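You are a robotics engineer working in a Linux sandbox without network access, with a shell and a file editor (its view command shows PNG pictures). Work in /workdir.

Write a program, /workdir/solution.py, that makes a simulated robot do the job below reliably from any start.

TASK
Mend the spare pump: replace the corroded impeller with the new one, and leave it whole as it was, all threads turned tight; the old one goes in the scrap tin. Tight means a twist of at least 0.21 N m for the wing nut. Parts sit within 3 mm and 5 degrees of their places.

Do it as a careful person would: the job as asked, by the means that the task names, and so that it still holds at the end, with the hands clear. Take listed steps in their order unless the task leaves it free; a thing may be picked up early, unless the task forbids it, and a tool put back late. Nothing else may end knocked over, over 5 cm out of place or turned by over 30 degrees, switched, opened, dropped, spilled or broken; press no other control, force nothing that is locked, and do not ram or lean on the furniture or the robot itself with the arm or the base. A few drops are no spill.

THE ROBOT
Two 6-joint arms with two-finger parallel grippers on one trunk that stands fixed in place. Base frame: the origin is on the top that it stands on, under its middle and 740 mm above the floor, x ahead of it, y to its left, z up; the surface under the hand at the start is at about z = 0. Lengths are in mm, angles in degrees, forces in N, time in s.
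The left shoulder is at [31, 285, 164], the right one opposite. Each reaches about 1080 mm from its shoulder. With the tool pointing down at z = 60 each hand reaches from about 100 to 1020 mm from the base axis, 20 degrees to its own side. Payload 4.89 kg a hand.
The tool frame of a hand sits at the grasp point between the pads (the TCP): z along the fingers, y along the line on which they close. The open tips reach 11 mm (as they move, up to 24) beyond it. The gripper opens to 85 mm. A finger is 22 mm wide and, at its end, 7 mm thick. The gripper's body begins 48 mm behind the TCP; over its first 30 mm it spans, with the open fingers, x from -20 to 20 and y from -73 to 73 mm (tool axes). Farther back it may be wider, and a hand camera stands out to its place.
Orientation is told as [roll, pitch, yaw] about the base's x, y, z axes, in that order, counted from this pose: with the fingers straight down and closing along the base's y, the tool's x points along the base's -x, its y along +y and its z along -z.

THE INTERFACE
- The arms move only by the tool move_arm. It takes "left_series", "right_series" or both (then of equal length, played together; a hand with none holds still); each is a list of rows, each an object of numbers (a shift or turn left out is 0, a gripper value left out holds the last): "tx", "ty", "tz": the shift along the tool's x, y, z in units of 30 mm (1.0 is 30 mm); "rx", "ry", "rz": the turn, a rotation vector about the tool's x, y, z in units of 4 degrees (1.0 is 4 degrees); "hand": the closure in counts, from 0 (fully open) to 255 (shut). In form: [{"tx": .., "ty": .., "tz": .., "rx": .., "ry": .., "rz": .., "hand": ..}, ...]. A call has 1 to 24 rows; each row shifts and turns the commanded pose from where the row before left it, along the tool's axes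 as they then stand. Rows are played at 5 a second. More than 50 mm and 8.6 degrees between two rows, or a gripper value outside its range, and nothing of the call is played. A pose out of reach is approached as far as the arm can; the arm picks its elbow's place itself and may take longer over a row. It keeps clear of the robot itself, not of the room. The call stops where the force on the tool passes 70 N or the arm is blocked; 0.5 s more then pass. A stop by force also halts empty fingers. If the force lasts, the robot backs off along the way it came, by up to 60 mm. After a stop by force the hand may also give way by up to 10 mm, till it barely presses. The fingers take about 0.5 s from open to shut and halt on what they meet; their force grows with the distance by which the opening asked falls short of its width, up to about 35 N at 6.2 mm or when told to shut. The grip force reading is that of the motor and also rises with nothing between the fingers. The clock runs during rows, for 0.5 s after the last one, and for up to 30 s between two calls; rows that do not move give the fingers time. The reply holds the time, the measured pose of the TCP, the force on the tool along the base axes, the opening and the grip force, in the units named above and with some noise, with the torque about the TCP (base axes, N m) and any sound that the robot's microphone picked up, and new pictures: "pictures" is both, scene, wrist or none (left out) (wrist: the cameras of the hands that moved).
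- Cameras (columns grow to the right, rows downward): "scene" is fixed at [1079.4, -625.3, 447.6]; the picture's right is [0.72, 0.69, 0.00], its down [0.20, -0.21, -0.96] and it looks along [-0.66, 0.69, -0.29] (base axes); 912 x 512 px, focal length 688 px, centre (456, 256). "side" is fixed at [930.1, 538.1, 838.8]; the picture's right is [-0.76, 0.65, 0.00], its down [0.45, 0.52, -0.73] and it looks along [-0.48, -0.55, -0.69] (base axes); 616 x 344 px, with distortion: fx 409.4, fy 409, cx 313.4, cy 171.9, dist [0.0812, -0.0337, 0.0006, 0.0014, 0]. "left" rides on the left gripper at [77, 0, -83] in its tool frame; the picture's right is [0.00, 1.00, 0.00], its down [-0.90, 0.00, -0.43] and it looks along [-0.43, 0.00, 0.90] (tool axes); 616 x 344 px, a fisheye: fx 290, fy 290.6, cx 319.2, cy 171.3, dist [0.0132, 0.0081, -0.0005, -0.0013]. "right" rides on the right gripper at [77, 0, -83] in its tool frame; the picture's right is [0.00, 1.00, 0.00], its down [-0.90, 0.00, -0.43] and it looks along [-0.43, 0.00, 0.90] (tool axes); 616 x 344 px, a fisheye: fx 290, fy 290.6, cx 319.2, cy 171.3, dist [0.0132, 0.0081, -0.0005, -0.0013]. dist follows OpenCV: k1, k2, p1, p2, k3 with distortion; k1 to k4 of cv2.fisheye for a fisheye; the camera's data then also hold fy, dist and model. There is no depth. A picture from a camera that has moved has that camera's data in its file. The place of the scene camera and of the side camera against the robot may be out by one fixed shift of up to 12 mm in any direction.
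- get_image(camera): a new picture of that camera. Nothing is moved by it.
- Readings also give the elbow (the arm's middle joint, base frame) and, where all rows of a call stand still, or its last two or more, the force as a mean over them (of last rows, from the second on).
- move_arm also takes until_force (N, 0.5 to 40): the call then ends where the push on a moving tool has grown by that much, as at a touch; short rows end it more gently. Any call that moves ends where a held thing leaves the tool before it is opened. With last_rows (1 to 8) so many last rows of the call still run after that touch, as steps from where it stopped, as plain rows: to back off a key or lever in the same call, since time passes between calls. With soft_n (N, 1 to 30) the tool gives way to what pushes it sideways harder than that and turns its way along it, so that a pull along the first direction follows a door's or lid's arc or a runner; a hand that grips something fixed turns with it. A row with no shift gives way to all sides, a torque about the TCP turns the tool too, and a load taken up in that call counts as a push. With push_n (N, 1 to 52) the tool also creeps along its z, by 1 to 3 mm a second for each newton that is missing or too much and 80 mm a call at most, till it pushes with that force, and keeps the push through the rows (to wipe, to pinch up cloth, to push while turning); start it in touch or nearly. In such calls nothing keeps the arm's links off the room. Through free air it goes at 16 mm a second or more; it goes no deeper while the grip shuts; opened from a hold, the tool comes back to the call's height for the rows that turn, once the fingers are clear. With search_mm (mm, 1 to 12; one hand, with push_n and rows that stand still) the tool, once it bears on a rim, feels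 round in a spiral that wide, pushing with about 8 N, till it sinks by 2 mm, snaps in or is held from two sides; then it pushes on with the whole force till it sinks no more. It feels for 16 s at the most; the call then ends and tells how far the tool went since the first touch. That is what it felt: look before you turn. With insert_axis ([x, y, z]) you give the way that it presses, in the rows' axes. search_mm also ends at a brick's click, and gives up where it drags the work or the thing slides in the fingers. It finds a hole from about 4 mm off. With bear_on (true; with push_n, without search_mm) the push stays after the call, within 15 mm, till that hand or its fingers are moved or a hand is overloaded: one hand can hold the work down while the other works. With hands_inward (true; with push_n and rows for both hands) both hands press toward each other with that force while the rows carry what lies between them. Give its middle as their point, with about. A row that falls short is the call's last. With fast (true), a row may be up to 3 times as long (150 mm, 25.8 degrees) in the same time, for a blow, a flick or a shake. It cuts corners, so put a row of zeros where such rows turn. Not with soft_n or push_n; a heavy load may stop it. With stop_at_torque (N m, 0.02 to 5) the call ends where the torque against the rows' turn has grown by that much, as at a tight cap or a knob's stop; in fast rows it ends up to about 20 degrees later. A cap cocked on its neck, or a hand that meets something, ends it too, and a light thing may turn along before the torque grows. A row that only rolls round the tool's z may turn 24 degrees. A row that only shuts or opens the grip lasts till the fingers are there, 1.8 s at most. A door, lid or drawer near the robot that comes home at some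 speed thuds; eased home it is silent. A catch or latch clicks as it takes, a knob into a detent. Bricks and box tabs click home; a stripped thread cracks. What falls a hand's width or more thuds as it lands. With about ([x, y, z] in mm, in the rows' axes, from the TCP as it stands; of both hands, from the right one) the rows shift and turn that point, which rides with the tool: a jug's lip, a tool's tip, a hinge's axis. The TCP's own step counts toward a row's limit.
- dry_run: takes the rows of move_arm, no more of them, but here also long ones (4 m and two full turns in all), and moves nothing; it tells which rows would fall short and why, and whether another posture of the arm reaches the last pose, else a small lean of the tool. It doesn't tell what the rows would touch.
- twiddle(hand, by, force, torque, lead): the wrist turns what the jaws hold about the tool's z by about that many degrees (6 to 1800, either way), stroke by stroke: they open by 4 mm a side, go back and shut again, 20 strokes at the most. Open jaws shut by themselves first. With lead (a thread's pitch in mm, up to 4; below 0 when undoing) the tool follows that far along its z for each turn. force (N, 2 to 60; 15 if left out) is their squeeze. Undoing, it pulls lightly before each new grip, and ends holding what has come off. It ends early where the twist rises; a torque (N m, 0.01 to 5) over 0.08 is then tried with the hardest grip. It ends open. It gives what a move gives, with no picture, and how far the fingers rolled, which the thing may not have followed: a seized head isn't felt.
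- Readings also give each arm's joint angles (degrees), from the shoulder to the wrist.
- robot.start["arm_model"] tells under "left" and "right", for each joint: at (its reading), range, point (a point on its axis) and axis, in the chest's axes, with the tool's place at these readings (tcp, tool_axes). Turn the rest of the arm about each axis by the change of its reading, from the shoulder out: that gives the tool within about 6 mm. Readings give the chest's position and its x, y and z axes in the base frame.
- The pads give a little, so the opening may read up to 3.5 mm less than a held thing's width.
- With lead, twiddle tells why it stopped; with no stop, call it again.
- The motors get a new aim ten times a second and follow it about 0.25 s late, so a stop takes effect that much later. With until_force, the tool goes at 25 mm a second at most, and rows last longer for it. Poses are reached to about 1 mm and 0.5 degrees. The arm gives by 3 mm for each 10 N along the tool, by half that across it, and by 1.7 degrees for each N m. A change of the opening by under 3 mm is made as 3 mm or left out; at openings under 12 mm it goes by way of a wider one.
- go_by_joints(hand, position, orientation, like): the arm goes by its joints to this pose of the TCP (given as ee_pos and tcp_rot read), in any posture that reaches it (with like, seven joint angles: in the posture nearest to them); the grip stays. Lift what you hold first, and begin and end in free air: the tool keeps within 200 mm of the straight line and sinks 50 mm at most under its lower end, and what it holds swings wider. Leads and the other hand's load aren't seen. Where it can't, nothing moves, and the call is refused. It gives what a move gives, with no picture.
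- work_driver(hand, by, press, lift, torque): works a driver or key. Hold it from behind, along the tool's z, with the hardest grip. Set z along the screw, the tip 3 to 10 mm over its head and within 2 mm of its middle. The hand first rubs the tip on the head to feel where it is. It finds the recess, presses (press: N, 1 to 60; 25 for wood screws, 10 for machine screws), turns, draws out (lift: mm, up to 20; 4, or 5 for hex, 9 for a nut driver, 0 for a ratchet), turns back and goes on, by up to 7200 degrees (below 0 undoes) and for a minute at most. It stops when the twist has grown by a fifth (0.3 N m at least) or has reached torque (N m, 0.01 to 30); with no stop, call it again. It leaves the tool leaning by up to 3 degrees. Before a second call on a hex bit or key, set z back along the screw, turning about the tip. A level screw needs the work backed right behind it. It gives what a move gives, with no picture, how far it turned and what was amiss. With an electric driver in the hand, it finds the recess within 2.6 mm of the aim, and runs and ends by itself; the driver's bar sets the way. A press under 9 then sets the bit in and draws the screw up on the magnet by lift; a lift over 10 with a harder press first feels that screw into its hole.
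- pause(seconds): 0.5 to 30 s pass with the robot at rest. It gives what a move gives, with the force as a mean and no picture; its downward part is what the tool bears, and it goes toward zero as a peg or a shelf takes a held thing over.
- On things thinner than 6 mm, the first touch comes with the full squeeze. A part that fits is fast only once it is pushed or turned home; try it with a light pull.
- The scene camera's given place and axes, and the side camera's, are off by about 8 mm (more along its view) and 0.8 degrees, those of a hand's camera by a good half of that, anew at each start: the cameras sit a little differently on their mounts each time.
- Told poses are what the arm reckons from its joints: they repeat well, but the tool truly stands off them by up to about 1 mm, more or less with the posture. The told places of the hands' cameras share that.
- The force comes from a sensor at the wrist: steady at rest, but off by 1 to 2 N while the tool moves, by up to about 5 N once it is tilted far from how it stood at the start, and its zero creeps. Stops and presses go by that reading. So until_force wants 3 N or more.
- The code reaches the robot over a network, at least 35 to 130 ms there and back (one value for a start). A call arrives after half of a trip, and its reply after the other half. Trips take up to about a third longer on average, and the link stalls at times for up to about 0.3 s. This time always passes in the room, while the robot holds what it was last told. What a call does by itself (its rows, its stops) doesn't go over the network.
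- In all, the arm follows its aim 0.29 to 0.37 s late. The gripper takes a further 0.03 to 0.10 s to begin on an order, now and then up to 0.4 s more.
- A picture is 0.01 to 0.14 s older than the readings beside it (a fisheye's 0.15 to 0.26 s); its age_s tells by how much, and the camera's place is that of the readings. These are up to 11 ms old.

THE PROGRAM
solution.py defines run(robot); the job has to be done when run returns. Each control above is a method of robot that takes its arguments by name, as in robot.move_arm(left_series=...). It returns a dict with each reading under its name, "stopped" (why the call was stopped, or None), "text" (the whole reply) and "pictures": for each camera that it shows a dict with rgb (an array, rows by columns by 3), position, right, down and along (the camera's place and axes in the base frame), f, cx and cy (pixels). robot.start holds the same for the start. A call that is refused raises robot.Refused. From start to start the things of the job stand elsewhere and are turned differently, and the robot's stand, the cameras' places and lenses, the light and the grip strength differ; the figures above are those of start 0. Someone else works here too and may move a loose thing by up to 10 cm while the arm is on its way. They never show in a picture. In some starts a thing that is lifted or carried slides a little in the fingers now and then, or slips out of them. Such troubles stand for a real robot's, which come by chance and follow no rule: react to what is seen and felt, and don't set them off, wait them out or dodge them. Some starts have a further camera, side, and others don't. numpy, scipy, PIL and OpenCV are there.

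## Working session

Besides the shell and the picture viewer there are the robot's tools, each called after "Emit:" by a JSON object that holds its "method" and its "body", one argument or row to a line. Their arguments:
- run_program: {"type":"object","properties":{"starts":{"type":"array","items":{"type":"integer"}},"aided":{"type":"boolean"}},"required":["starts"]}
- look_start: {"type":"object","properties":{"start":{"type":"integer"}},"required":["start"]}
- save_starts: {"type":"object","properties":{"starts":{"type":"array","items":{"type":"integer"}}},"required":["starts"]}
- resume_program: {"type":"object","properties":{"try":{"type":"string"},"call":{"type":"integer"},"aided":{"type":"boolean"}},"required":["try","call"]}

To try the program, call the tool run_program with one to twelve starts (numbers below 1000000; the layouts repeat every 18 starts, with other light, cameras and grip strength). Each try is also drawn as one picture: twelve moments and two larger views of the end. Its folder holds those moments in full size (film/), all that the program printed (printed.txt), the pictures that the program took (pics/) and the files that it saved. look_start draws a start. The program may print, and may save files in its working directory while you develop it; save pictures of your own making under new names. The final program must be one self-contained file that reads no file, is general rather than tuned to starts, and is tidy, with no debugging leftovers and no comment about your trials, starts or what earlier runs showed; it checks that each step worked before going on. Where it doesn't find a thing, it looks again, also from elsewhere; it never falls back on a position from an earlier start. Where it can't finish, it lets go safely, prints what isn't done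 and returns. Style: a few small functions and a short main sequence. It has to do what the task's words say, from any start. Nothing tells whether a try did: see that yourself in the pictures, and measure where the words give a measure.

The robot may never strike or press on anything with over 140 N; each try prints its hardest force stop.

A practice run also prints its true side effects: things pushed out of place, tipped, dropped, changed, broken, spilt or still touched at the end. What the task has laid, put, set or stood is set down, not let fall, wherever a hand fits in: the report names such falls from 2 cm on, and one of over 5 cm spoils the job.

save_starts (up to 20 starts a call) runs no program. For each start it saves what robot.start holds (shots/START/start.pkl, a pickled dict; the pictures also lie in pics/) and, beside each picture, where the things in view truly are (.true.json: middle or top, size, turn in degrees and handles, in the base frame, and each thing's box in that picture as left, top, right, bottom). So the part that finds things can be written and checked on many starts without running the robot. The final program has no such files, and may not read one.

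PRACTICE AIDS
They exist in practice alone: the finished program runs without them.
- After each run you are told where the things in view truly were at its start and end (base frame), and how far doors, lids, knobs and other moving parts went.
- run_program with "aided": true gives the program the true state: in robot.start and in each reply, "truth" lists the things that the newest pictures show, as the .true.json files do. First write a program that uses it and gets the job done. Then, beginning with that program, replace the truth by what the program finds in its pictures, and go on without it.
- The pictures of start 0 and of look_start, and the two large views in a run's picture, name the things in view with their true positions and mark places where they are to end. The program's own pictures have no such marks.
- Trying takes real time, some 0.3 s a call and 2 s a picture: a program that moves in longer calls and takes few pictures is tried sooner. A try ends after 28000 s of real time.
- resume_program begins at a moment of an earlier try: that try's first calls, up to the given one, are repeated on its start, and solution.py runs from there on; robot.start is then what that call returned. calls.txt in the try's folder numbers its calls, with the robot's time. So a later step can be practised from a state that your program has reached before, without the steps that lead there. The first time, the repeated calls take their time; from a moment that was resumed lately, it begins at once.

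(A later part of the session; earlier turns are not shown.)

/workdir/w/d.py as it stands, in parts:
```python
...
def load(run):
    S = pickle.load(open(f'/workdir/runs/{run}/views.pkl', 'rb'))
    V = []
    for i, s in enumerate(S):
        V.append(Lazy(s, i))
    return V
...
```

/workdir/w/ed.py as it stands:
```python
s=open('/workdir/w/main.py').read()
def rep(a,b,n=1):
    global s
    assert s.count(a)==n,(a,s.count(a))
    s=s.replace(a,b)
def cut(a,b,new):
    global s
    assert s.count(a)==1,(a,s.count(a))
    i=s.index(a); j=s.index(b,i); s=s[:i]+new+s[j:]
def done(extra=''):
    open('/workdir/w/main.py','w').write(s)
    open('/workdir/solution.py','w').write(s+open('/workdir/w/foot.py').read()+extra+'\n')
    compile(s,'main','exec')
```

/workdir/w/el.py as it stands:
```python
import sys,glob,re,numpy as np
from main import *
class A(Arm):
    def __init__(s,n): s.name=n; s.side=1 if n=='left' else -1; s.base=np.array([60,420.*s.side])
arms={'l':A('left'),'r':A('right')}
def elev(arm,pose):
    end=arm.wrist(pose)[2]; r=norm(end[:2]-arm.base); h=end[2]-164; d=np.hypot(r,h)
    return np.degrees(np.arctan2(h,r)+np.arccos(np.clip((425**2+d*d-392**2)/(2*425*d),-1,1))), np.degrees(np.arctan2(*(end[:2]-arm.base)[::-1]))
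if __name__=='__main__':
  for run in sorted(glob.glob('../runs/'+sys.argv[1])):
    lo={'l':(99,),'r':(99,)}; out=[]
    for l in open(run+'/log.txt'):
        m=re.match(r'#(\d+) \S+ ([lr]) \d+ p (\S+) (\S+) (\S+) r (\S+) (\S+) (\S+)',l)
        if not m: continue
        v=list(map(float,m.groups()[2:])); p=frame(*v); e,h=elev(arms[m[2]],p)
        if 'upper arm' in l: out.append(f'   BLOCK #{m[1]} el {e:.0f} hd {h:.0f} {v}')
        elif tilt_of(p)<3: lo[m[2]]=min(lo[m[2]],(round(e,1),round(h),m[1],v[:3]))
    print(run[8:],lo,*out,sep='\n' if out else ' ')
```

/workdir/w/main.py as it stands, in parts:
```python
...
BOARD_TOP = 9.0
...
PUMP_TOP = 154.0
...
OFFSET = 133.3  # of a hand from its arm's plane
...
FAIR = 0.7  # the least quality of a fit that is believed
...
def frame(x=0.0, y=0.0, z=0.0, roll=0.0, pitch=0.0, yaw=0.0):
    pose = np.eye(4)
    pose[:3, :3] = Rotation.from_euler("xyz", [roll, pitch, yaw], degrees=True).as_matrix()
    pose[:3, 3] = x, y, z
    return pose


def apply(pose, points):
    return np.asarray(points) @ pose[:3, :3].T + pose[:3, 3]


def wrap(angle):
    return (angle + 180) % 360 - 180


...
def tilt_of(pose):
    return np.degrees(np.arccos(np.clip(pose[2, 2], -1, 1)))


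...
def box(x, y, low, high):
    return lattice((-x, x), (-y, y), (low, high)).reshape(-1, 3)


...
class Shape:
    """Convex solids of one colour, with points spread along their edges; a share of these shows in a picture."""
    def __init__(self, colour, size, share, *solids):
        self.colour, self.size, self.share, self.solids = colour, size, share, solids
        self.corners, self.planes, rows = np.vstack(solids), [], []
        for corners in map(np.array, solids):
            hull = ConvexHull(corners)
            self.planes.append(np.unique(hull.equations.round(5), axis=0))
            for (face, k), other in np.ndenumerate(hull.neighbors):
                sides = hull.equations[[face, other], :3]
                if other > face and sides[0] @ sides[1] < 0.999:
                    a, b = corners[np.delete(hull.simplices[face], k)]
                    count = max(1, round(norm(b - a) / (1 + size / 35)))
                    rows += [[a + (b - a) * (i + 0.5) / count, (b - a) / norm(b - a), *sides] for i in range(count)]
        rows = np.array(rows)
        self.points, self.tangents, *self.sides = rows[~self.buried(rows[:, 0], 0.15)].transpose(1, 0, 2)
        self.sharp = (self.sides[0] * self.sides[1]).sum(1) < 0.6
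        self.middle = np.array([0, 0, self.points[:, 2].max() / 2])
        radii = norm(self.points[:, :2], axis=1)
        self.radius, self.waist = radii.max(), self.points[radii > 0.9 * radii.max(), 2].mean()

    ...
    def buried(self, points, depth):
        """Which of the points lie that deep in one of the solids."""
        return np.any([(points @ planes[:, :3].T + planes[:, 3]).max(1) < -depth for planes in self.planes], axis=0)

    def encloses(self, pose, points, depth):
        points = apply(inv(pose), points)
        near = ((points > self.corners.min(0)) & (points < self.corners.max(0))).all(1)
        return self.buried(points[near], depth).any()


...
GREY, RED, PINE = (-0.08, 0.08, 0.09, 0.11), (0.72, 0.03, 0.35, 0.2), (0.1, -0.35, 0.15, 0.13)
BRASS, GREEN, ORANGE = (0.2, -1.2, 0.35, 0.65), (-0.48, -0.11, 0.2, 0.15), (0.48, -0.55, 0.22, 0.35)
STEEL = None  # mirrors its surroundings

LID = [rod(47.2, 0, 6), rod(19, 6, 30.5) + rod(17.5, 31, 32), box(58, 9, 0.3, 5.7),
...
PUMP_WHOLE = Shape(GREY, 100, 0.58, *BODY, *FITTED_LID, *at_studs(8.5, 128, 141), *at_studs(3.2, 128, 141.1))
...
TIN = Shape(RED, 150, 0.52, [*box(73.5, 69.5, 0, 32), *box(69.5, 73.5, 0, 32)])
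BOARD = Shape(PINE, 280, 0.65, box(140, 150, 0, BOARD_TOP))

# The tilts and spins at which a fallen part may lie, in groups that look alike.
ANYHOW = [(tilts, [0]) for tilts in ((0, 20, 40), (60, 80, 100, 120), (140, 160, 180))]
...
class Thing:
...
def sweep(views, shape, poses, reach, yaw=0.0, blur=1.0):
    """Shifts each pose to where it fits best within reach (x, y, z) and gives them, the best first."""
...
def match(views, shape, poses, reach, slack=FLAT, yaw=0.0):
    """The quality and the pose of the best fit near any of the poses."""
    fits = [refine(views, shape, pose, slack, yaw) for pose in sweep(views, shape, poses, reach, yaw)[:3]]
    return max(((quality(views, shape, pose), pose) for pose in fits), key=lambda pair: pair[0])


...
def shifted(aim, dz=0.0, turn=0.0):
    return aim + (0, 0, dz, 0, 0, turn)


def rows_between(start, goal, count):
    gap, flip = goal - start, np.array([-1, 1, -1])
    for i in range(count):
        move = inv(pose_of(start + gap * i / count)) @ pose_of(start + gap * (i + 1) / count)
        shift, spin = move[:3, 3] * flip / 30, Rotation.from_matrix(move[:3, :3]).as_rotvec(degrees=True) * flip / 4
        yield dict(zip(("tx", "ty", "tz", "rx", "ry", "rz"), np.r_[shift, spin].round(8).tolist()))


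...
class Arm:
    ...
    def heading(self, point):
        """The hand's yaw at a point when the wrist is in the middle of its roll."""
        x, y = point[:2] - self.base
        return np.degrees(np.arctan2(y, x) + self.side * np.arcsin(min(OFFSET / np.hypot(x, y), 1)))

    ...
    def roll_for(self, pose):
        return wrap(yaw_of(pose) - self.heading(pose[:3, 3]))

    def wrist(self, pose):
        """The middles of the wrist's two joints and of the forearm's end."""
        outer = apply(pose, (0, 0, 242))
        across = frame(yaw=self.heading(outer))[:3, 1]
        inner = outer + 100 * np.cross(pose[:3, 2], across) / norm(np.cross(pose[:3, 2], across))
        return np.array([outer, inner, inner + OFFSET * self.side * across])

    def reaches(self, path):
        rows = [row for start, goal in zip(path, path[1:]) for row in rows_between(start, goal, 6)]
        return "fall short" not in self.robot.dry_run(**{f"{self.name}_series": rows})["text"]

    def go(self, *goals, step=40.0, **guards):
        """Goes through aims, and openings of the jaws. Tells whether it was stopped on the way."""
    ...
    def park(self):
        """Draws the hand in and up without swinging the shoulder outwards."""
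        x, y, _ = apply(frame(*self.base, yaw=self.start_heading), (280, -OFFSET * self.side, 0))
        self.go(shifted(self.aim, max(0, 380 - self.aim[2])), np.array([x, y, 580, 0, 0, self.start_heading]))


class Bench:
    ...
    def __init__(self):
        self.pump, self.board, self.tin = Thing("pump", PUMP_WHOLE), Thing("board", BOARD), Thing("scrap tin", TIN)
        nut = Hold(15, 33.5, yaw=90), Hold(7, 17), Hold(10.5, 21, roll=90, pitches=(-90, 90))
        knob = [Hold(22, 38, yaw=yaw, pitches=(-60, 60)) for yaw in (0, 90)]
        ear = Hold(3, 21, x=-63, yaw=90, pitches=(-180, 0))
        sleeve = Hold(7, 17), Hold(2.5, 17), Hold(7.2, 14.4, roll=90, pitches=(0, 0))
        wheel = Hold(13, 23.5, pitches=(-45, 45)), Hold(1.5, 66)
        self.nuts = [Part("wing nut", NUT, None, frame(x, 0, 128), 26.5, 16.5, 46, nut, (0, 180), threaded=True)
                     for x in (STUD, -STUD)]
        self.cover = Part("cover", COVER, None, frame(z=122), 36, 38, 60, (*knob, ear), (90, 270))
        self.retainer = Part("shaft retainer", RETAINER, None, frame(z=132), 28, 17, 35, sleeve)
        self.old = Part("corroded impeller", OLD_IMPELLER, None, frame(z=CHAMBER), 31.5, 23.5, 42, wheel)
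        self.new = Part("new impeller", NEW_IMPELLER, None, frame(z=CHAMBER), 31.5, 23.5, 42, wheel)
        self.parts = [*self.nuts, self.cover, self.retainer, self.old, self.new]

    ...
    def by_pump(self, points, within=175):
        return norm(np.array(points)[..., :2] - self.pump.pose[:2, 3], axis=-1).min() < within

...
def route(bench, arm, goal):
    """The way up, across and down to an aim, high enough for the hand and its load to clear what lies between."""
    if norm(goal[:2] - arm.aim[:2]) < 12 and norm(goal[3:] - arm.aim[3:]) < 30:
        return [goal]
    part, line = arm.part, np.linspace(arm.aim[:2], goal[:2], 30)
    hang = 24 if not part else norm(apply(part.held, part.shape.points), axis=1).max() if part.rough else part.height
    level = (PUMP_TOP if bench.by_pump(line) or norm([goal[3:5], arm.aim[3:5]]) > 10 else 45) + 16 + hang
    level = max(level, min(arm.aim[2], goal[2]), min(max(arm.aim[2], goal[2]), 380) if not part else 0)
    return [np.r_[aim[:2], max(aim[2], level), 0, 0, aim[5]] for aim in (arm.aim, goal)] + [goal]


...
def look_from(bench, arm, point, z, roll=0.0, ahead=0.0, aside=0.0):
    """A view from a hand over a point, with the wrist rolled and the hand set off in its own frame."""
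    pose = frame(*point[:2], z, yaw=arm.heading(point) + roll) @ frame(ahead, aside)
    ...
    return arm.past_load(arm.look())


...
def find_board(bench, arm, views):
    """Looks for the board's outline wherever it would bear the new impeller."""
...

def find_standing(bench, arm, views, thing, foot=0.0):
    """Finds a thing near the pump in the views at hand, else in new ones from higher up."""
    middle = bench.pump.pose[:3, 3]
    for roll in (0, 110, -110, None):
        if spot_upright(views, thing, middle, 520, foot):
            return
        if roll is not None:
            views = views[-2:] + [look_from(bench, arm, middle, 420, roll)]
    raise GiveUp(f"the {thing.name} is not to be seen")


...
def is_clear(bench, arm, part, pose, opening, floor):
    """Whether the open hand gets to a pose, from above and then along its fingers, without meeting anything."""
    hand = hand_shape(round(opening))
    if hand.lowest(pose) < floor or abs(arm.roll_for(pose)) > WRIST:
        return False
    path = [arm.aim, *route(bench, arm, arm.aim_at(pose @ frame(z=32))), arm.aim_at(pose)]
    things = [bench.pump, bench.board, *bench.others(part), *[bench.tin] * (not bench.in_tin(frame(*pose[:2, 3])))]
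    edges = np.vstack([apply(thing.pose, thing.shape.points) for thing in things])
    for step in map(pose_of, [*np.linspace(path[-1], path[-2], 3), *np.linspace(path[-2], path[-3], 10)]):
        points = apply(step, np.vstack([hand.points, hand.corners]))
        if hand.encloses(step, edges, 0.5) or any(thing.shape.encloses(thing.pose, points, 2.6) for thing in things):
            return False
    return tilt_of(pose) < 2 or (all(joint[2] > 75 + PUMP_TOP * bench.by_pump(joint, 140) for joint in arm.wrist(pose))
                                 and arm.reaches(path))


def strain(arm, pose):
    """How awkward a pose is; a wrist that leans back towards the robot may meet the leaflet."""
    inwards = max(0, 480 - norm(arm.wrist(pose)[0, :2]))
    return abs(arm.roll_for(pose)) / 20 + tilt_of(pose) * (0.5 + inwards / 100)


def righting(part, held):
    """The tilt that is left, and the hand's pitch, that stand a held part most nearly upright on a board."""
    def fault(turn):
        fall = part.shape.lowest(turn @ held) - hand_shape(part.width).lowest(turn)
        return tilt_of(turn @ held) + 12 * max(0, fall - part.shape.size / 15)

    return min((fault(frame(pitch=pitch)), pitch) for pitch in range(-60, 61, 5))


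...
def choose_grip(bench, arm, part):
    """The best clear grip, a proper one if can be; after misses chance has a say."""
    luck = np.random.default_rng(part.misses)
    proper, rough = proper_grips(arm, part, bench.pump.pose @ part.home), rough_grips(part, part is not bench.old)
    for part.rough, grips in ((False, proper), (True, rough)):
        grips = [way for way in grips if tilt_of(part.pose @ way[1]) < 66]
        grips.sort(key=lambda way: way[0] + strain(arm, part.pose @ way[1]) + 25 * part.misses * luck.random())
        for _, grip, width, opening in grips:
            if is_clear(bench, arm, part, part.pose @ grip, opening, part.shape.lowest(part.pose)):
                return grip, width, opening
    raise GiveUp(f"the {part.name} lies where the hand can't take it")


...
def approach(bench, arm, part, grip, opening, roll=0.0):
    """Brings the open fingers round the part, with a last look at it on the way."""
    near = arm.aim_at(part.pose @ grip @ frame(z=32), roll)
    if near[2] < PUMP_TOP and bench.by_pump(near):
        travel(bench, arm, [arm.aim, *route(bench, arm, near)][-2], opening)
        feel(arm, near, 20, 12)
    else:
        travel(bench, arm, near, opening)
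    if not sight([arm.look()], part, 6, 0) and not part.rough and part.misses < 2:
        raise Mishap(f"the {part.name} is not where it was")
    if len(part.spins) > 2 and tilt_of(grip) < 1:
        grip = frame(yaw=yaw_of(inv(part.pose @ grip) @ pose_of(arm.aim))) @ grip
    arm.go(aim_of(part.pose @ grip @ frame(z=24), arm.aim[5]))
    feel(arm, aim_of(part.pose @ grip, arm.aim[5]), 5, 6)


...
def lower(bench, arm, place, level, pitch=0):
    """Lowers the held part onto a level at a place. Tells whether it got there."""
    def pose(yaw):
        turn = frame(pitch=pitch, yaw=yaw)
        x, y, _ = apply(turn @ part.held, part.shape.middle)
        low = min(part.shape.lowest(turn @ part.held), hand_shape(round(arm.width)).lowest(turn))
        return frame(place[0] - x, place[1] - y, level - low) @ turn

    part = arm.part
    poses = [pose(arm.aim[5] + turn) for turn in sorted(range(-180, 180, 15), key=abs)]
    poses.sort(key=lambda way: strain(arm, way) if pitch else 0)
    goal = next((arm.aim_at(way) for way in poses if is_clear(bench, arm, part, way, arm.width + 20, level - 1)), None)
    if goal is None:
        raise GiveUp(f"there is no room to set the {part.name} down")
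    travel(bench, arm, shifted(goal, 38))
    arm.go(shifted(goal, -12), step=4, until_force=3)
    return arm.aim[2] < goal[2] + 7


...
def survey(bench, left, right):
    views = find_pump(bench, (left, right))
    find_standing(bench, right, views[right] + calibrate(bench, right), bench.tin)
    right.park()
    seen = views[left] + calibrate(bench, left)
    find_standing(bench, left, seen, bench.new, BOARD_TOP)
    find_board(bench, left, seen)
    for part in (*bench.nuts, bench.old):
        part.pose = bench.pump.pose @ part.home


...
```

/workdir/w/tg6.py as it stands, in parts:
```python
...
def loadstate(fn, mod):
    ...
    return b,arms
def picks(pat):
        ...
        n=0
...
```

```bash
cd /workdir/w; cp main.py main_v4.py; cat > e1.py <<'E'
from ed import *
rep('''STEEL = None  # mirrors its surroundings
''','''PAPER, STEEL = (-0.02, 0.01, 0.1, 0.12), None  # steel mirrors its surroundings
''')
rep('''BOARD = Shape(PINE, 280, 0.65, box(140, 150, 0, BOARD_TOP))
''','''BOARD = Shape(PINE, 280, 0.65, box(140, 150, 0, BOARD_TOP))
LEAFLET = Shape(PAPER, 300, 0.65, box(210, 0.5, 0, 300))
''')
rep('''    def encloses(self, pose, points, depth):
        points = apply(inv(pose), points)
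        near = ((points > self.corners.min(0)) & (points < self.corners.max(0))).all(1)
        return self.buried(points[near], depth).any()
''','''    def gaps(self, pose, points):
        """How far the points are from the box round the shape."""
        points = apply(inv(pose), points)
        return norm(points - points.clip(self.corners.min(0), self.corners.max(0)), axis=1)

    def encloses(self, pose, points, depth):
        return self.buried(apply(inv(pose), points[self.gaps(pose, points) == 0]), depth).any()
''')
cut('''    def wrist(self, pose):''','''    def reaches(self, path):''','''    def joints(self, pose):
        """The middles of the wrist's two joints, and the ends of the forearm and of the upper arm."""
        outer, shoulder = apply(pose, (0, 0, 242)), np.r_[self.base, 164]
        across = frame(yaw=self.heading(outer))[:3, 1]
        inner = outer + 100 * unit(np.cross(pose[:3, 2], across))
        aside = OFFSET * self.side * across
        span = inner + aside - shoulder
        along = min((425 ** 2 - 392 ** 2 + span @ span) / (2 * norm(span)), 425)
        elbow = shoulder + along * unit(span) + np.sqrt(425 ** 2 - along ** 2) * np.cross(unit(span), across)
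        return np.array([outer, inner, inner + aside, elbow, elbow - aside, shoulder - aside])

''')
rep('''def wrap(angle):''','''def unit(vector):
    return vector / norm(vector)


def wrap(angle):''')
rep('''(b - a) / norm(b - a), *sides]''','''unit(b - a), *sides]''')
rep('''        self.go(shifted(self.aim, max(0, 380 - self.aim[2])), np.array([x, y, 580, 0, 0, self.start_heading]))
''','''        self.go(upright(self.aim, 380), np.array([x, y, 580, 0, 0, self.start_heading]))
''')
rep('''def rows_between(''','''def upright(aim, level):
    return np.r_[aim[:2], max(aim[2], level), 0, 0, aim[5]]


def rows_between(''')
rep('''    return [np.r_[aim[:2], max(aim[2], level), 0, 0, aim[5]] for aim in (arm.aim, goal)] + [goal]
''','''    return [upright(arm.aim, level), upright(goal, level), goal]
''')
rep('''        self.pump, self.board, self.tin = Thing("pump", PUMP_WHOLE), Thing("board", BOARD), Thing("scrap tin", TIN)
''','''        self.pump, self.tin = Thing("pump", PUMP_WHOLE), Thing("scrap tin", TIN)
        self.board, self.leaflet = Thing("board", BOARD), Thing("leaflet", LEAFLET)
''')
rep('''def find_standing(''','''def find_leaflet(bench, arm, views):
    """Looks for the leaflet's outline wherever it would face the pump; the job can be done without it."""
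    place = bench.pump.pose[:3, 3]
    poses = [frame(*place, yaw=yaw) @ frame(y=200, roll=-28) for yaw in range(0, 181, 4)]
    for roll in (120, -120, None):
        score, pose = match(views, LEAFLET, sweep(views, LEAFLET, poses, (160, 160, 0), blur=2.5)[:6], (15, 15, 0))
        if score > FAIR:
            bench.leaflet.pose = pose
            return
        if roll is not None:
            views = views[-2:] + [look_from(bench, arm, place, 420, roll)]


def find_standing(''')
rep('''    return tilt_of(pose) < 2 or (all(joint[2] > 75 + PUMP_TOP * bench.by_pump(joint, 140) for joint in arm.wrist(pose))
                                 and arm.reaches(path))
''','''    high = all(joint[2] > 75 + PUMP_TOP * bench.by_pump(joint, 140) for joint in arm.joints(pose)[:3])
    return tilt_of(pose) < 2 or high and arm.reaches(path)
''')
cut('''def strain(arm, pose):''','''def righting(''','''def strain(bench, arm, pose):
    """How awkward a pose is, and how hard the arm would crowd the leaflet when it draws back from there."""
    cost = abs(arm.roll_for(pose)) / 20 + tilt_of(pose) / 2
    if bench.leaflet.pose is None:
        return cost
    joints = np.vstack([pose[:3, 3], arm.joints(pose @ frame(z=36))])
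    limbs = np.linspace(joints[:-1], joints[1:], 20).reshape(-1, 3)
    return cost + 6 * max(0, 70 - LEAFLET.gaps(bench.leaflet.pose, limbs).min())


''')
rep('''way[0] + strain(arm, part.pose @ way[1]) + 25''','''way[0] + strain(bench, arm, part.pose @ way[1]) + 25''')
rep('''strain(arm, way) if pitch''','''strain(bench, arm, way) if pitch''')
rep('''    if near[2] < PUMP_TOP and bench.by_pump(near):
''','''    if part.rough or near[2] < PUMP_TOP and bench.by_pump(near):
''')
rep('''    find_board(bench, left, seen)
''','''    find_leaflet(bench, left, seen)
    find_board(bench, left, seen)
''')
done()
E
python3 e1.py; awk 'length>120' main.py; cat tg6.py; grep -n "rough" main.py
```

```text
from ev import *
import pickle, main_v3 as O
class R:
    start=pickle.load(open('/workdir/shots/0/start.pkl','rb'))
    def dry_run(s,**k): return {'text':'ok'}
def loadstate(fn, mod):
    st=pickle.load(open(fn,'rb')); b=mod.Bench()
    for t,(sh,vs) in zip([b.pump,b.board,b.tin]+b.parts,st['things']):
        t.shape=getattr(mod,sh); vars(t).update({k:v for k,v in vs.items() if k in('pose','held','threaded','misses')})
    arms=[mod.Arm(R(),n) for n in('left','right')]
    for a,d in zip(arms,st['arms']): a.aim=d['aim']
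    return b,arms
def picks(pat):
    for d in sorted(glob.glob(f'/workdir/runs/{pat}/log.txt')):
        n=0
        for l in open(d):
            if l.startswith('#'): n=int(l.split()[0][1:])
            if l.startswith('>> pick'): yield d[:-7],n,l.split()[2],' '.join(l.split()[3:])
def one(a):
    d,n,side,name=a; out=[]
    fn=next((f for k in range(3) for f in [f'{d}state{n+k}.pkl'] if os.path.exists(f)),None)
    if not fn: return 'no state'
    for mod in (O,M):
        b,arms=loadstate(fn,mod); arm=arms[side=='right']
        part=min((p for p in b.parts if p.name==name and p.pose is not None),key=lambda p:norm(p.pose[:2,3]-arm.aim[:2])+500*p.threaded); t=time.time()
        try: g,w,o=mod.choose_grip(b,arm,part); s=f'{"R" if part.rough else "P"} tilt {tilt_of(part.pose@g):.0f} yaw {yaw_of(part.pose@g):.0f} phi {tilt_of(g):.0f} w {w} {o}'
        except mod.GiveUp: s='NONE'
        out+=[s,time.time()-t]
    return f"{'same' if out[0]==out[2] else 'DIFF'} {d.split('/')[3]} {n} {name} {f(part.pose[:3,3],0)} t{tilt_of(part.pose):.0f} r{norm(part.pose[:2,3]-b.pump.pose[:2,3]):.0f} | {out[0]} {out[1]:.0f}s | {out[2]} {out[3]:.0f}s"
if __name__=='__main__':
    with Pool(2) as p:
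        R_=list(p.imap(one,[a for pat in sys.argv[1:] for a in picks(pat)]))
    print(sum(r.startswith('same') for r in R_),'same of',len(R_))
    for r in R_:
        if not r.startswith('same'): print(r)
88:    """Whether the sight lines from the points to the eye pass through a convex solid."""
181:    """A spot on a part for a rough grip."""
200:    rough: bool = False  # held just to be stood up or scrapped
557:        """Goes through aims, and openings of the jaws. Tells whether it was stopped on the way."""
647:    hang = 24 if not part else norm(apply(part.held, part.shape.points), axis=1).max() if part.rough else part.height
825:def rough_grips(part, to_stand):
843:    proper, rough = proper_grips(arm, part, bench.pump.pose @ part.home), rough_grips(part, part is not bench.old)
844:    for part.rough, grips in ((False, proper), (True, rough)):
864:    if part.rough or near[2] < PUMP_TOP and bench.by_pump(near):
869:    if not sight([arm.look()], part, 6, 0) and not part.rough and part.misses < 2:
885:    if not min(width, part.width) - 4.5 < arm.width < width + 4.5:  # a rough grip may roll the part
910:    return places[np.argmax(15 * np.minimum(np.min(spare, axis=0), 40 * part.rough) - advance)]
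946:    """Sets a roughly held part on the board as nearly upright as the grip allows."""
1108:            if put is scrap or not part.rough:
```

```bash
cd /workdir/w; cat > tg8.py <<'E'
from tg6 import *
import main_v4 as O
def leaf(d,n):
    V=pickle.load(open(d+'views.pkl','rb'))
    t=[t for v in V if v['call']<=n+1 for t in v['truth'] or [] if 'leaflet' in t['name']][-1]
    return frame(*t['centre'][:2],yaw=t['yaw'])@frame(y=-97.5,roll=-28)
def gap(arm,L,pose):
    j=np.vstack([pose[:3,3],arm.joints(pose@frame(z=36))]); g=M.LEAFLET.gaps(L,np.linspace(j[:-1],j[1:],20).reshape(-1,3)); return g.min(), g.argmin()%6
def one(a):
    d,n,side,name=a; out=[]
    fn=next((f for k in range(3) for f in [f'{d}state{n+k}.pkl'] if os.path.exists(f)),None)
    if not fn: return 'same no state'
    L=leaf(d,n)
    for mod in (M,O):
        b,arms=loadstate(fn,mod); arm=arms[side=='right']
        if mod is M: b.leaflet.pose=L; A=arm
        part=min((p for p in b.parts if p.name==name and p.pose is not None),key=lambda p:norm(p.pose[:2,3]-arm.aim[:2])+500*p.threaded); t=time.time()
        if tilt_of(part.pose)<3 and (part.pose[2,3]>100 or norm(part.pose[:2,3]-b.pump.pose[:2,3])>170): return 'same'
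        try: g,w,o=mod.choose_grip(b,arm,part); s=f'{"R" if part.rough else "P"} tilt {tilt_of(part.pose@g):.0f} left {mod.righting(part,inv(g))[0]:.0f} w {w} gap %.0f/%d'%gap(A,L,part.pose@g)
        except mod.GiveUp: s='NONE'
        out+=[s,time.time()-t]
    return f"{'same' if out[0]==out[2] else 'DIFF'} {d.split('/')[3]} {n} {name} {f(part.pose[:3,3],0)} t{tilt_of(part.pose):.0f} | old {out[2]} {out[3]:.0f}s | new {out[0]} {out[1]:.0f}s"
if __name__=='__main__':
    with Pool(2) as p:
        R_=list(p.imap(one,[a for pat in sys.argv[1:] for a in picks(pat)]))
    print(sum(r.startswith('same') for r in R_),'same of',len(R_))
    for r in R_:
        if not r.startswith('same'): print(r)
E
OMP_NUM_THREADS=1 timeout 570 python3 tg8.py '030*' '028*' '026*'
```

```text
205 same of 226
DIFF 030_start1 166 cover 494 111 36 t139 | old R tilt 63 left 60 w 21 gap 6/5 0s | new R tilt 41 left 120 w 21 gap 48/5 1s
DIFF 030_start11 185 cover 699 119 45 t139 | old R tilt 64 left 60 w 21 gap 1/2 1s | new R tilt 46 left 90 w 21 gap 32/3 1s
DIFF 030_start15 166 cover 546 52 32 t180 | old R tilt 60 left 60 w 21 gap 7/5 0s | new R tilt 15 left 105 w 21 gap 61/5 1s
DIFF 030_start2 261 new impeller 607 179 20 t179 | old R tilt 61 left 70 w 66 gap 5/5 1s | new R tilt 29 left 90 w 66 gap 72/5 2s
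DIFF 030_start2 277 new impeller 607 179 20 t180 | old R tilt 60 left 70 w 66 gap 6/5 1s | new R tilt 30 left 90 w 66 gap 93/5 1s
DIFF 030_start2 294 new impeller 607 180 20 t179 | old R tilt 60 left 70 w 66 gap 12/5 1s | new R tilt 30 left 90 w 66 gap 100/5 2s
DIFF 030_start2 311 new impeller 607 179 20 t180 | old R tilt 60 left 70 w 66 gap 0/5 1s | new R tilt 60 left 70 w 66 gap 70/5 1s
DIFF 030_start2 327 new impeller 607 180 20 t180 | old R tilt 60 left 70 w 66 gap 58/5 1s | new R tilt 45 left 85 w 66 gap 74/5 1s
DIFF 030_start4 190 cover 415 182 45 t139 | old R tilt 62 left 75 w 21 gap 33/0 0s | new R tilt 46 left 90 w 21 gap 134/0 0s
DIFF 030_start4 217 cover 552 87 32 t180 | old R tilt 60 left 60 w 21 gap 5/5 0s | new R tilt 15 left 105 w 21 gap 89/5 0s
DIFF 028_start1 161 wing nut 466 -20 9 t0 | old R tilt 60 left 0 w 33.5 gap 5/5 1s | new R tilt 45 left 0 w 33.5 gap 32/5 1s
DIFF 028_start12 355 wing nut 411 45 17 t85 | old R tilt 10 left 15 w 33.5 gap 121/0 0s | new R tilt 5 left 30 w 33.5 gap 117/0 1s
DIFF 028_start3 360 wing nut 392 24 6 t82 | old R tilt 7 left 15 w 33.5 gap 64/0 1s | new R tilt 7 left 15 w 33.5 gap 69/0 1s
DIFF 028_start8 361 wing nut 429 0 9 t90 | old R tilt 15 left 15 w 33.5 gap 58/2 1s | new R tilt 15 left 15 w 33.5 gap 62/2 1s
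DIFF 026_start12 575 wing nut 459 120 23 t123 | old R tilt 18 left 45 w 33.5 gap 133/2 1s | new R tilt 33 left 30 w 33.5 gap 119/1 1s
DIFF 026_start16 218 wing nut 452 37 8 t88 | old R tilt 13 left 15 w 33.5 gap 131/5 1s | new R tilt 28 left 8 w 33.5 gap 118/5 1s
DIFF 026_start5 184 shaft retainer 408 51 129 t103 | old R tilt 14 left 30 w 17 gap 152/5 1s | new R tilt 13 left 30 w 17 gap 158/5 1s
DIFF 026_start5 378 cover 604 35 32 t179 | old R tilt 60 left 60 w 21 gap 1/5 0s | new R tilt 45 left 75 w 21 gap 70/5 0s
DIFF 026_start7 197 shaft retainer 457 41 24 t177 | old R tilt 63 left 80 w 17 gap 99/5 2s | new R tilt 32 left 90 w 17 gap 121/2 2s
DIFF 026_start8 536 wing nut 381 9 9 t90 | old R tilt 6 left 90 w 21 gap 60/0 1s | new R tilt 6 left 90 w 21 gap 64/0 1s
DIFF 026_start8 623 wing nut 366 9 8 t88 | old R tilt 2 left 30 w 33.5 gap 60/0 1s | new R tilt 2 left 50 w 33.5 gap 62/0 1s
```

```bash
cd /workdir/w; python3 - <<'E'
from ed import *
done("_DROP.update(cover=0.6, impeller=0.7, edge=0.5, most=1, seed=11)")
E
tail -2 ../solution.py
```

```text
        _pk.dump(_SHOTS, open('views.pkl', 'wb')); _pk.dump(_G.get('hunts', []), open('hunts.pkl', 'wb'))
_DROP.update(cover=0.6, impeller=0.7, edge=0.5, most=1, seed=11)
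```

Emit:
{"method": "run_program", "body": {
  "starts": [1,4,11,2,15,13,5,17],
  "aided": true
}}

```text
start 1: the program ran to its end; ended at 962 s after 386 calls; force stops 0; side effects: none; picture: runs/031_start1/film.png
truly, at the start (base frame, mm): pump motor middle [412.0, 15.0, 71.0], turned 123.0 degrees; new impeller middle [554.0, 224.0, 19.0], turned -8.0 degrees; pump cover middle [413.0, 15.0, 138.0], turned 123.0 degrees; wing nut middle [380.0, 65.0, 139.0], turned 123.0 degrees; wing nut middle [445.0, -35.0, 139.0], turned 123.0 degrees; spare scrap top [497.0, -213.0, 4.0], turned 101.0 degrees; scrap tin middle [497.0, -213.0, 16.0], turned 101.0 degrees; spare pump leaflet middle [181.0, 115.0, 133.0], turned 92.0 degrees; pump board middle [503.0, 343.0, 5.0], turned 90.0 degrees
truly, at the end (base frame, mm): pump motor middle [412.0, 15.0, 71.0], turned 123.0 degrees; new impeller middle [554.0, 225.0, 19.0], turned -8.0 degrees; pump cover middle [473.0, 183.0, 23.0], turned -130.0 degrees; shaft retainer middle [412.0, 15.0, 140.0], turned 123.0 degrees; wing nut middle [384.0, 233.0, 20.0], turned -36.0 degrees; wing nut middle [445.0, 334.0, 17.0], turned -146.0 degrees; corroded impeller middle [413.0, 15.0, 122.0], turned 123.0 degrees; spare scrap top [497.0, -213.0, 4.0], turned 101.0 degrees
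Again: the cover slipped out.
Again: the hand met something on its way.
Again: the hand met something on its way.
Again: the hand met something on its way.
Again: the hand met something on its way.
Again: the hand met something on its way.
Again: the hand met something on its way.
Again: the hand met something on its way.
Again: the hand met something on its way.
Again: the hand met something on its way.
Again: the hand met something on its way.
Again: the hand met something on its way.
Stopped: the cover keeps getting away. Not done: open pump, scrap old impeller, fit new impeller, close pump.

start 4: the program ran to its end; ended at 1221 s after 552 calls; force stops 0; side effects: none; picture: runs/031_start4/film.png
truly, at the start (base frame, mm): pump motor middle [511.0, -32.0, 71.0], turned 57.0 degrees; new impeller middle [509.0, 189.0, 19.0], turned 40.0 degrees; pump cover middle [511.0, -32.0, 138.0], turned 57.0 degrees; wing nut middle [544.0, 19.0, 139.0], turned 57.0 degrees; wing nut middle [478.0, -82.0, 139.0], turned 57.0 degrees; spare scrap top [564.0, -277.0, 4.0], turned 108.0 degrees; pump board middle [522.0, 269.0, 5.0], turned 83.0 degrees; scrap tin middle [564.0, -277.0, 16.0], turned 108.0 degrees
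truly, at the end (base frame, mm): pump motor middle [510.0, -31.0, 71.0], turned 57.0 degrees; new impeller middle [511.0, -32.0, 122.0], turned -86.0 degrees; pump cover middle [510.0, -32.0, 138.0], turned -123.0 degrees; wing nut middle [543.0, 19.0, 139.0], turned -152.0 degrees; wing nut middle [478.0, -82.0, 139.0], turned -157.0 degrees; corroded impeller middle [563.0, -279.0, 14.0], turned -20.0 degrees; spare scrap top [564.0, -277.0, 4.0], turned 108.0 degrees
Again: the cover slipped out.
Again: the corroded impeller slipped out.
Again: the new impeller slipped out.
Again: the new impeller slipped out.
A wing nut is tight at 0.48 N m.
A wing nut is tight at 0.49 N m.
The pump is mended.

start 11: the program ran to its end; ended at 1035 s after 493 calls; force stops 0; side effects: none; picture: runs/031_start11/film.png
truly, at the start (base frame, mm): pump motor middle [455.0, 34.0, 71.0], turned 39.0 degrees; new impeller middle [544.0, 311.0, 19.0], turned 18.0 degrees; pump cover middle [455.0, 33.0, 138.0], turned 39.0 degrees; wing nut middle [502.0, 71.0, 139.0], turned 39.0 degrees; wing nut middle [409.0, -4.0, 139.0], turned 39.0 degrees; spare scrap top [264.0, -116.0, 4.0], turned 82.0 degrees; spare pump leaflet middle [268.0, 314.0, 133.0], turned 41.0 degrees; pump board middle [626.0, 248.0, 5.0], turned 40.0 degrees
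truly, at the end (base frame, mm): pump motor middle [455.0, 34.0, 71.0], turned 39.0 degrees; new impeller middle [455.0, 34.0, 122.0], turned 8.0 degrees; pump cover middle [455.0, 34.0, 138.0], turned 39.0 degrees; wing nut middle [502.0, 71.0, 139.0], turned -151.0 degrees; wing nut middle [408.0, -4.0, 139.0], turned -173.0 degrees; corroded impeller middle [246.0, -122.0, 14.0], turned -133.0 degrees; spare scrap top [264.0, -117.0, 4.0], turned 83.0 degrees
Again: the corroded impeller slipped out.
Again: the new impeller slipped out.
Again: the cover slipped out.
Again: the cover is not where it was.
A wing nut is tight at 0.48 N m.
Again: the wing nut slipped out.
A wing nut is tight at 0.61 N m.
The pump is mended.

start 2: the program ran to its end; ended at 1029 s after 493 calls; force stops 0; side effects: none; picture: runs/031_start2/film.png
truly, at the start (base frame, mm): pump motor middle [546.0, 64.0, 71.0], turned 117.0 degrees; new impeller middle [552.0, 355.0, 19.0], turned 87.0 degrees; pump cover middle [546.0, 65.0, 138.0], turned 117.0 degrees; wing nut middle [519.0, 118.0, 139.0], turned 117.0 degrees; wing nut middle [574.0, 11.0, 139.0], turned 117.0 degrees; spare scrap top [544.0, -163.0, 4.0], turned 93.0 degrees; scrap tin middle [544.0, -163.0, 16.0], turned 93.0 degrees; pump board middle [537.0, 371.0, 5.0], turned 89.0 degrees
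truly, at the end (base frame, mm): pump motor middle [546.0, 65.0, 71.0], turned 117.0 degrees; new impeller middle [546.0, 65.0, 122.0], turned -117.0 degrees; pump cover middle [546.0, 65.0, 138.0], turned 117.0 degrees; wing nut middle [519.0, 118.0, 139.0], turned 30.0 degrees; wing nut middle [573.0, 11.0, 139.0], turned 19.0 degrees; corroded impeller middle [547.0, -197.0, 14.0], turned -158.0 degrees; spare scrap top [549.0, -197.0, 4.0], turned 82.0 degrees
Again: the corroded impeller slipped out.
Again: the new impeller slipped out.
A wing nut is tight at 0.55 N m.
Again: the wing nut slipped out.
A wing nut is tight at 0.59 N m.
The pump is mended.

start 15: the program ran to its end; ended at 1046 s after 462 calls; force stops 0; side effects: none; picture: runs/031_start15/film.png
truly, at the start (base frame, mm): pump motor middle [586.0, -40.0, 71.0], turned 128.0 degrees; new impeller middle [549.0, 277.0, 19.0], turned -7.0 degrees; pump cover middle [586.0, -39.0, 138.0], turned 128.0 degrees; wing nut middle [549.0, 8.0, 139.0], turned 128.0 degrees; wing nut middle [622.0, -87.0, 139.0], turned 128.0 degrees; spare scrap top [500.0, -289.0, 4.0], turned 71.0 degrees; scrap tin middle [500.0, -289.0, 16.0], turned 71.0 degrees; pump board middle [524.0, 293.0, 5.0], turned 81.0 degrees; spare pump leaflet middle [214.0, 87.0, 133.0], turned 97.0 degrees
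truly, at the end (base frame, mm): pump motor middle [585.0, -39.0, 71.0], turned 128.0 degrees; new impeller middle [585.0, -40.0, 122.0], turned -35.0 degrees; pump cover middle [585.0, -39.0, 138.0], turned 128.0 degrees; wing nut middle [548.0, 8.0, 139.0], turned 26.0 degrees; wing nut middle [622.0, -87.0, 139.0], turned 25.0 degrees; corroded impeller middle [499.0, -287.0, 14.0], turned 112.0 degrees; spare scrap top [500.0, -289.0, 4.0], turned 71.0 degrees
Again: the cover slipped out.
A wing nut is tight at 0.50 N m.
A wing nut is tight at 0.48 N m.
The pump is mended.

start 13: the program ran to its end; ended at 974 s after 473 calls; force stops 0; side effects: none; picture: runs/031_start13/film.png
truly, at the start (base frame, mm): pump motor middle [526.0, -82.0, 71.0], turned 77.0 degrees; new impeller middle [566.0, 185.0, 19.0], turned 109.0 degrees; pump cover middle [527.0, -82.0, 138.0], turned 77.0 degrees; wing nut middle [540.0, -24.0, 139.0], turned 77.0 degrees; wing nut middle [513.0, -141.0, 139.0], turned 77.0 degrees; spare scrap top [610.0, -326.0, 4.0], turned 110.0 degrees; spare pump leaflet middle [268.0, 23.0, 133.0], turned 79.0 degrees; scrap tin middle [610.0, -326.0, 16.0], turned 110.0 degrees
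truly, at the end (base frame, mm): pump motor middle [526.0, -82.0, 71.0], turned 77.0 degrees; new impeller middle [526.0, -82.0, 122.0], turned 76.0 degrees; pump cover middle [526.0, -83.0, 138.0], turned 76.0 degrees; wing nut middle [540.0, -24.0, 139.0], turned 22.0 degrees; wing nut middle [513.0, -141.0, 139.0], turned -163.0 degrees; corroded impeller middle [611.0, -328.0, 14.0], turned -135.0 degrees; spare scrap top [613.0, -328.0, 4.0], turned 110.0 degrees
Again: the cover slipped out.
Again: the corroded impeller slipped out.
Again: the new impeller slipped out.
A wing nut is tight at 0.49 N m.
A wing nut is tight at 0.53 N m.
The pump is mended.

start 5: the program ran to its end; ended at 561 s after 205 calls; force stops 0; side effects: spare cover on the floor; picture: runs/031_start5/film.png
truly, at the start (base frame, mm): pump motor middle [415.0, 23.0, 71.0], turned 79.0 degrees; new impeller middle [411.0, 276.0, 19.0], turned 137.0 degrees; pump cover middle [415.0, 23.0, 138.0], turned 79.0 degrees; wing nut middle [427.0, 82.0, 139.0], turned 79.0 degrees; wing nut middle [403.0, -36.0, 139.0], turned 79.0 degrees; spare scrap top [484.0, -213.0, 4.0], turned 83.0 degrees; scrap tin middle [484.0, -213.0, 16.0], turned 83.0 degrees; pump board middle [464.0, 320.0, 5.0], turned 94.0 degrees
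truly, at the end (base frame, mm): pump motor middle [415.0, 24.0, 71.0], turned 79.0 degrees; new impeller middle [411.0, 276.0, 19.0], turned 137.0 degrees; pump cover middle [1190.0, 384.0, -724.0], turned -160.0 degrees; shaft retainer middle [415.0, 24.0, 140.0], turned 79.0 degrees; wing nut middle [352.0, 202.0, 20.0], turned -102.0 degrees; wing nut middle [413.0, 207.0, 20.0], turned -100.0 degrees; corroded impeller middle [415.0, 24.0, 122.0], turned 79.0 degrees; spare scrap top [484.0, -213.0, 4.0], turned 83.0 degrees
Again: the cover slipped out.
Stopped: the cover is lost. Not done: open pump, scrap old impeller, fit new impeller, close pump.

start 17: the program ran to its end; ended at 891 s after 419 calls; force stops 0; side effects: none; picture: runs/031_start17/film.png
truly, at the start (base frame, mm): pump motor middle [424.0, 37.0, 71.0], turned 103.0 degrees; new impeller middle [123.0, 150.0, 19.0], turned -57.0 degrees; pump cover middle [424.0, 37.0, 138.0], turned 103.0 degrees; wing nut middle [411.0, 95.0, 139.0], turned 103.0 degrees; wing nut middle [438.0, -21.0, 139.0], turned 103.0 degrees; spare scrap top [581.0, -169.0, 4.0], turned 169.0 degrees; scrap tin middle [581.0, -169.0, 16.0], turned 169.0 degrees; spare pump leaflet middle [163.0, -219.0, 133.0], turned 134.0 degrees
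truly, at the end (base frame, mm): pump motor middle [424.0, 37.0, 71.0], turned 103.0 degrees; new impeller middle [424.0, 38.0, 122.0], turned -40.0 degrees; pump cover middle [425.0, 38.0, 138.0], turned 103.0 degrees; wing nut middle [411.0, 96.0, 139.0], turned 31.0 degrees; wing nut middle [438.0, -21.0, 139.0], turned 22.0 degrees; corroded impeller middle [582.0, -171.0, 14.0], turned 77.0 degrees; spare scrap top [581.0, -169.0, 4.0], turned 169.0 degrees
Again: the corroded impeller slipped out.
A wing nut is tight at 0.49 N m.
A wing nut is tight at 0.46 N m.
The pump is mended.
```

```bash
cd /workdir; grep -h "LEAFLET" runs/031_*/log.txt; awk '/STAGED/ {n++} n>=1' runs/031_start1/log.txt | grep -v "^dry\|   match\|LOOK\|tumbled" | cut -c1-190 | awk '/>> pick/ {p=1} />> hunt/ {p=0} p||/hunted/' | head -70; python3 w/lf4.py '031*' 2>&1 | tail -3; cd w; python3 lf4.py '031*'
```

```text
   match LEAFLET [0, 8, 9, 10, 11] q 0.94 [275.7 118.4 0.0 y92.2 t28.0] 2.3s
   match LEAFLET [0, 8, 9, 10, 11] q 0.88 [325.7 243.0 0.0 y40.6 t28.0] 2.4s
   match LEAFLET [0, 8, 9, 10, 11] q 0.96 [358.7 2.6 0.0 y78.4 t28.0] 1.9s
   match LEAFLET [0, 8, 9, 10, 11] q 0.88 [305.7 95.8 0.0 y96.6 t28.0] 0.9s
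   match LEAFLET [0, 8, 9, 10, 11] q 0.96 [227.8 -153.2 -0.0 y133.7 t28.0] 1.5s
   match LEAFLET [0, 8, 9, 10, 11] q 1.00 [314.8 100.4 0.0 y103.1 t28.0] 2.0s
   match LEAFLET [0, 8, 9, 10, 11] q 0.91 [297.7 29.8 0.0 y80.8 t28.0] 2.3s
   match LEAFLET [0, 8, 9, 10, 11] q 0.87 [274.0 34.8 0.0 y85.9 t28.0] 1.5s
   hunted [482.4 177.3 35.7 y69.5 t139.3]
>> pick left cover
#168 380s l 7 p 458.0 106.1 230.5 r 0.0 0.1 -138.9 F -0.3 0.4 -0.3 T -0.03 w 37.3 
#169 387s l 8 p 457.8 105.7 78.6 r -39.5 4.0 -140.4 F -2.0 4.2 -0.1 T 0.04 w 37.3 
#172 390s l 1 p 455.2 108.9 72.4 r -39.9 4.0 -139.8 F -0.9 3.6 1.3 T 0.11 w 37.3 
#173 391s l 5 p 455.1 109.1 72.2 r -39.8 4.0 -139.8 F -1.4 4.3 0.3 T 0.06 w 37.3 STOP stopped in row 2 (left hand): the force on the tool changed by as much
#174 392s l 1 p 455.1 109.0 72.3 r -39.9 4.0 -139.8 F -1.4 3.6 -0.2 T 0.06 w 37.3 
<< pick Mishap: the hand met something on its way
   held [0.2 0.0 -36.0 y89.9 t0.1]
   hunted [482.0 177.8 35.6 y70.2 t139.0]
>> pick left cover
#189 438s l 7 p 457.7 105.4 194.2 r -0.1 0.1 -138.4 F 0.0 0.8 -0.1 T -0.01 w 36.8 
#190 443s l 6 p 458.3 106.1 78.5 r -40.2 4.1 -139.9 F -1.2 3.8 0.3 T 0.07 w 36.8 
#193 446s l 1 p 455.7 109.1 72.5 r -40.1 4.0 -139.8 F -1.6 3.3 1.3 T 0.05 w 36.8 
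#194 447s l 5 p 455.3 109.9 72.1 r -40.0 3.8 -139.8 F -1.6 4.2 0.8 T 0.04 w 36.8 STOP stopped in row 2 (left hand): the force on the tool changed by as much
#195 448s l 1 p 455.3 109.7 72.2 r -40.0 3.9 -139.8 F -1.8 4.6 1.2 T 0.03 w 36.8 
<< pick Mishap: the hand met something on its way
   held [0.2 0.0 -36.0 y89.9 t0.1]
   hunted [482.2 177.9 35.6 y70.7 t139.0]
>> pick left cover
#210 494s l 7 p 457.8 106.2 193.8 r 0.1 0.1 -138.6 F 0.4 1.0 0.0 T -0.02 w 36.8 
#211 499s l 6 p 458.4 106.0 78.3 r -40.0 4.0 -140.0 F -1.8 3.9 0.2 T 0.03 w 36.8 
#214 502s l 1 p 455.9 109.4 72.4 r -39.9 4.0 -139.9 F -1.6 3.6 2.4 T 0.05 w 36.8 
#215 503s l 5 p 455.4 110.2 72.0 r -39.9 3.7 -139.8 F -1.5 3.9 0.1 T 0.06 w 36.8 STOP stopped in row 2 (left hand): the force on the tool changed by as much
#216 504s l 1 p 455.5 110.1 72.2 r -40.0 3.8 -139.8 F -1.7 3.5 -0.2 T 0.03 w 36.8 
<< pick Mishap: the hand met something on its way
   held [0.2 0.0 -36.0 y89.9 t0.1]
   hunted [482.2 177.8 35.6 y70.5 t139.0]
>> pick left cover
#231 548s l 7 p 457.8 105.6 193.8 r -0.1 0.3 -138.3 F 0.0 1.1 -0.6 T -0.02 w 37.5 
#232 553s l 6 p 457.8 105.8 78.6 r -40.2 4.1 -139.7 F -1.6 4.1 0.0 T 0.08 w 37.5 
#235 556s l 1 p 455.6 110.3 72.5 r -40.1 4.0 -139.7 F -1.1 3.8 -0.2 T 0.09 w 37.5 
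#236 557s l 5 p 455.0 110.2 72.1 r -40.0 3.9 -139.7 F -1.8 4.6 0.6 T 0.06 w 37.5 STOP stopped in row 2 (left hand): the force on the tool changed by as much
#237 558s l 1 p 455.6 109.1 72.4 r -40.0 4.0 -139.7 F -1.7 4.4 0.4 T 0.06 w 37.5 
<< pick Mishap: the hand met something on its way
   held [0.2 0.0 -36.0 y89.9 t0.1]
   hunted [482.2 177.9 35.6 y70.4 t139.0]
>> pick left cover
#252 600s l 7 p 459.8 103.3 193.8 r 0.2 0.2 -138.4 F 0.0 1.1 -0.9 T -0.01 w 28.3 
#253 605s l 6 p 460.1 103.7 81.8 r -39.8 4.0 -139.8 F -1.4 4.1 0.3 T 0.09 w 28.3 
#256 607s l 1 p 457.5 106.9 75.7 r -39.7 4.0 -139.7 F -1.6 3.6 0.0 T 0.04 w 28.3 
#257 608s l 5 p 455.7 109.8 71.7 r -39.7 3.9 -139.7 F -1.6 3.9 0.4 T 0.03 w 28.3 STOP stopped in row 3 (left hand): the force on the tool changed by as much
#258 609s l 1 p 457.4 106.8 75.3 r -39.7 4.0 -139.7 F -1.7 4.3 -0.6 T 0.06 w 28.3 
<< pick Mishap: the hand met something on its way
   held [0.2 0.0 -36.0 y89.9 t0.1]
   hunted [482.2 177.8 35.6 y70.5 t138.9]
>> pick left cover
#273 651s l 7 p 458.3 105.6 194.0 r -0.1 0.0 -138.6 F -0.4 1.3 -0.4 T -0.01 w 36.8 
#274 656s l 6 p 457.4 106.4 78.2 r -40.3 4.0 -139.9 F -1.7 4.0 0.1 T 0.06 w 36.8 
#277 659s l 1 p 455.9 110.0 72.4 r -40.1 3.9 -139.9 F -1.4 3.2 1.1 T 0.07 w 36.8 
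#278 660s l 5 p 455.7 110.4 71.9 r -40.0 3.6 -139.8 F -1.6 4.8 0.4 T 0.09 w 36.8 STOP stopped in row 2 (left hand): the force on the tool changed by as much
#279 661s l 1 p 456.3 109.0 72.1 r -40.1 3.7 -139.8 F -1.6 4.4 0.2 T 0.07 w 36.8 
<< pick Mishap: the hand met something on its way
   held [0.2 0.0 -36.0 y89.9 t0.1]
   hunted [482.2 177.8 35.6 y70.4 t138.9]
>> pick left cover
#294 711s l 7 p 460.0 103.9 194.3 r 0.2 0.0 -138.6 F 0.4 1.2 -0.5 T -0.01 w 36.8 
#295 716s l 6 p 460.3 103.6 81.4 r -40.1 3.9 -140.0 F -1.7 4.6 0.1 T 0.08 w 36.8 
#298 718s l 1 p 458.1 107.8 75.8 r -40.1 3.9 -139.4 F -1.7 4.3 0.0 T 0.07 w 36.8 
#299 719s l 5 p 455.8 110.0 71.9 r -39.9 3.7 -139.4 F -1.7 4.7 1.0 T 0.05 w 36.8 STOP stopped in row 3 (left hand): the force on the tool changed by as much
#300 720s l 1 p 458.1 107.7 76.1 r -40.1 3.9 -139.4 F -1.7 4.5 -0.8 T 0.07 w 36.8 
<< pick Mishap: the hand met something on its way
   held [0.2 0.0 -36.0 y89.9 t0.1]
   hunted [482.2 177.8 35.6 y70.3 t138.9]
>> pick left cover
#315 770s l 7 p 460.4 103.7 194.0 r 0.0 0.1 -138.4 F -0.1 1.1 -1.1 T -0.01 w 28.3 
#316 775s l 6 p 460.6 103.3 81.5 r -40.1 4.0 -139.8 F -1.0 4.5 0.2 T 0.14 w 28.3 
#319 777s l 1 p 457.3 107.1 76.0 r -40.1 3.9 -139.7 F -1.7 4.4 -0.1 T 0.07 w 28.3 
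#320 778s l 5 p 455.9 109.8 72.3 r -39.9 3.8 -139.7 F -1.3 5.1 0.6 T 0.12 w 28.3 STOP stopped in row 3 (left hand): the force on the tool changed by as much
#321 779s l 1 p 456.9 107.6 75.4 r -40.0 3.9 -139.7 F -1.4 4.7 -0.6 T 0.1 w 28.3 Traceback (most recent call last):
  File "/workdir/w/lf4.py", line 25, in <module>
    g=min((gap(arms[m[1]],m[2],a),m[0],m[1],round(tilt_of(m[2]))) for m in ms); g2=min(gap(arms[m[1]],m[2],b) for m in ms)
  File "/workdir/w/lf4.py", line 25, in <genexpr>
    g=min((gap(arms[m[1]],m[2],a),m[0],m[1],round(tilt_of(m[2]))) for m in ms); g2=min(gap(arms[m[1]],m[2],b) for m in ms)
           ~~~^^^^^^^^^^^^^^^^^^^
  File "/workdir/w/lf4.py", line 9, in gap
    return norm(upper(arm,pose)[:,None]-apply(L,CARD),axis=2).min()
                ~~~~~^^^^^^^^^^
  File "/workdir/w/lf4.py", line 5, in upper
    e,h=elev(arm,pose); F=frame(*arm.base,164,yaw=h)
        ~~~~^^^^^^^^^^
  File "/workdir/w/el.py", line 7, in elev
    end=arm.wrist(pose)[2]; r=norm(end[:2]-arm.base); h=end[2]-164; d=np.hypot(r,h)
        ^^^^^^^^^
AttributeError: 'A' object has no attribute 'wrist'
```

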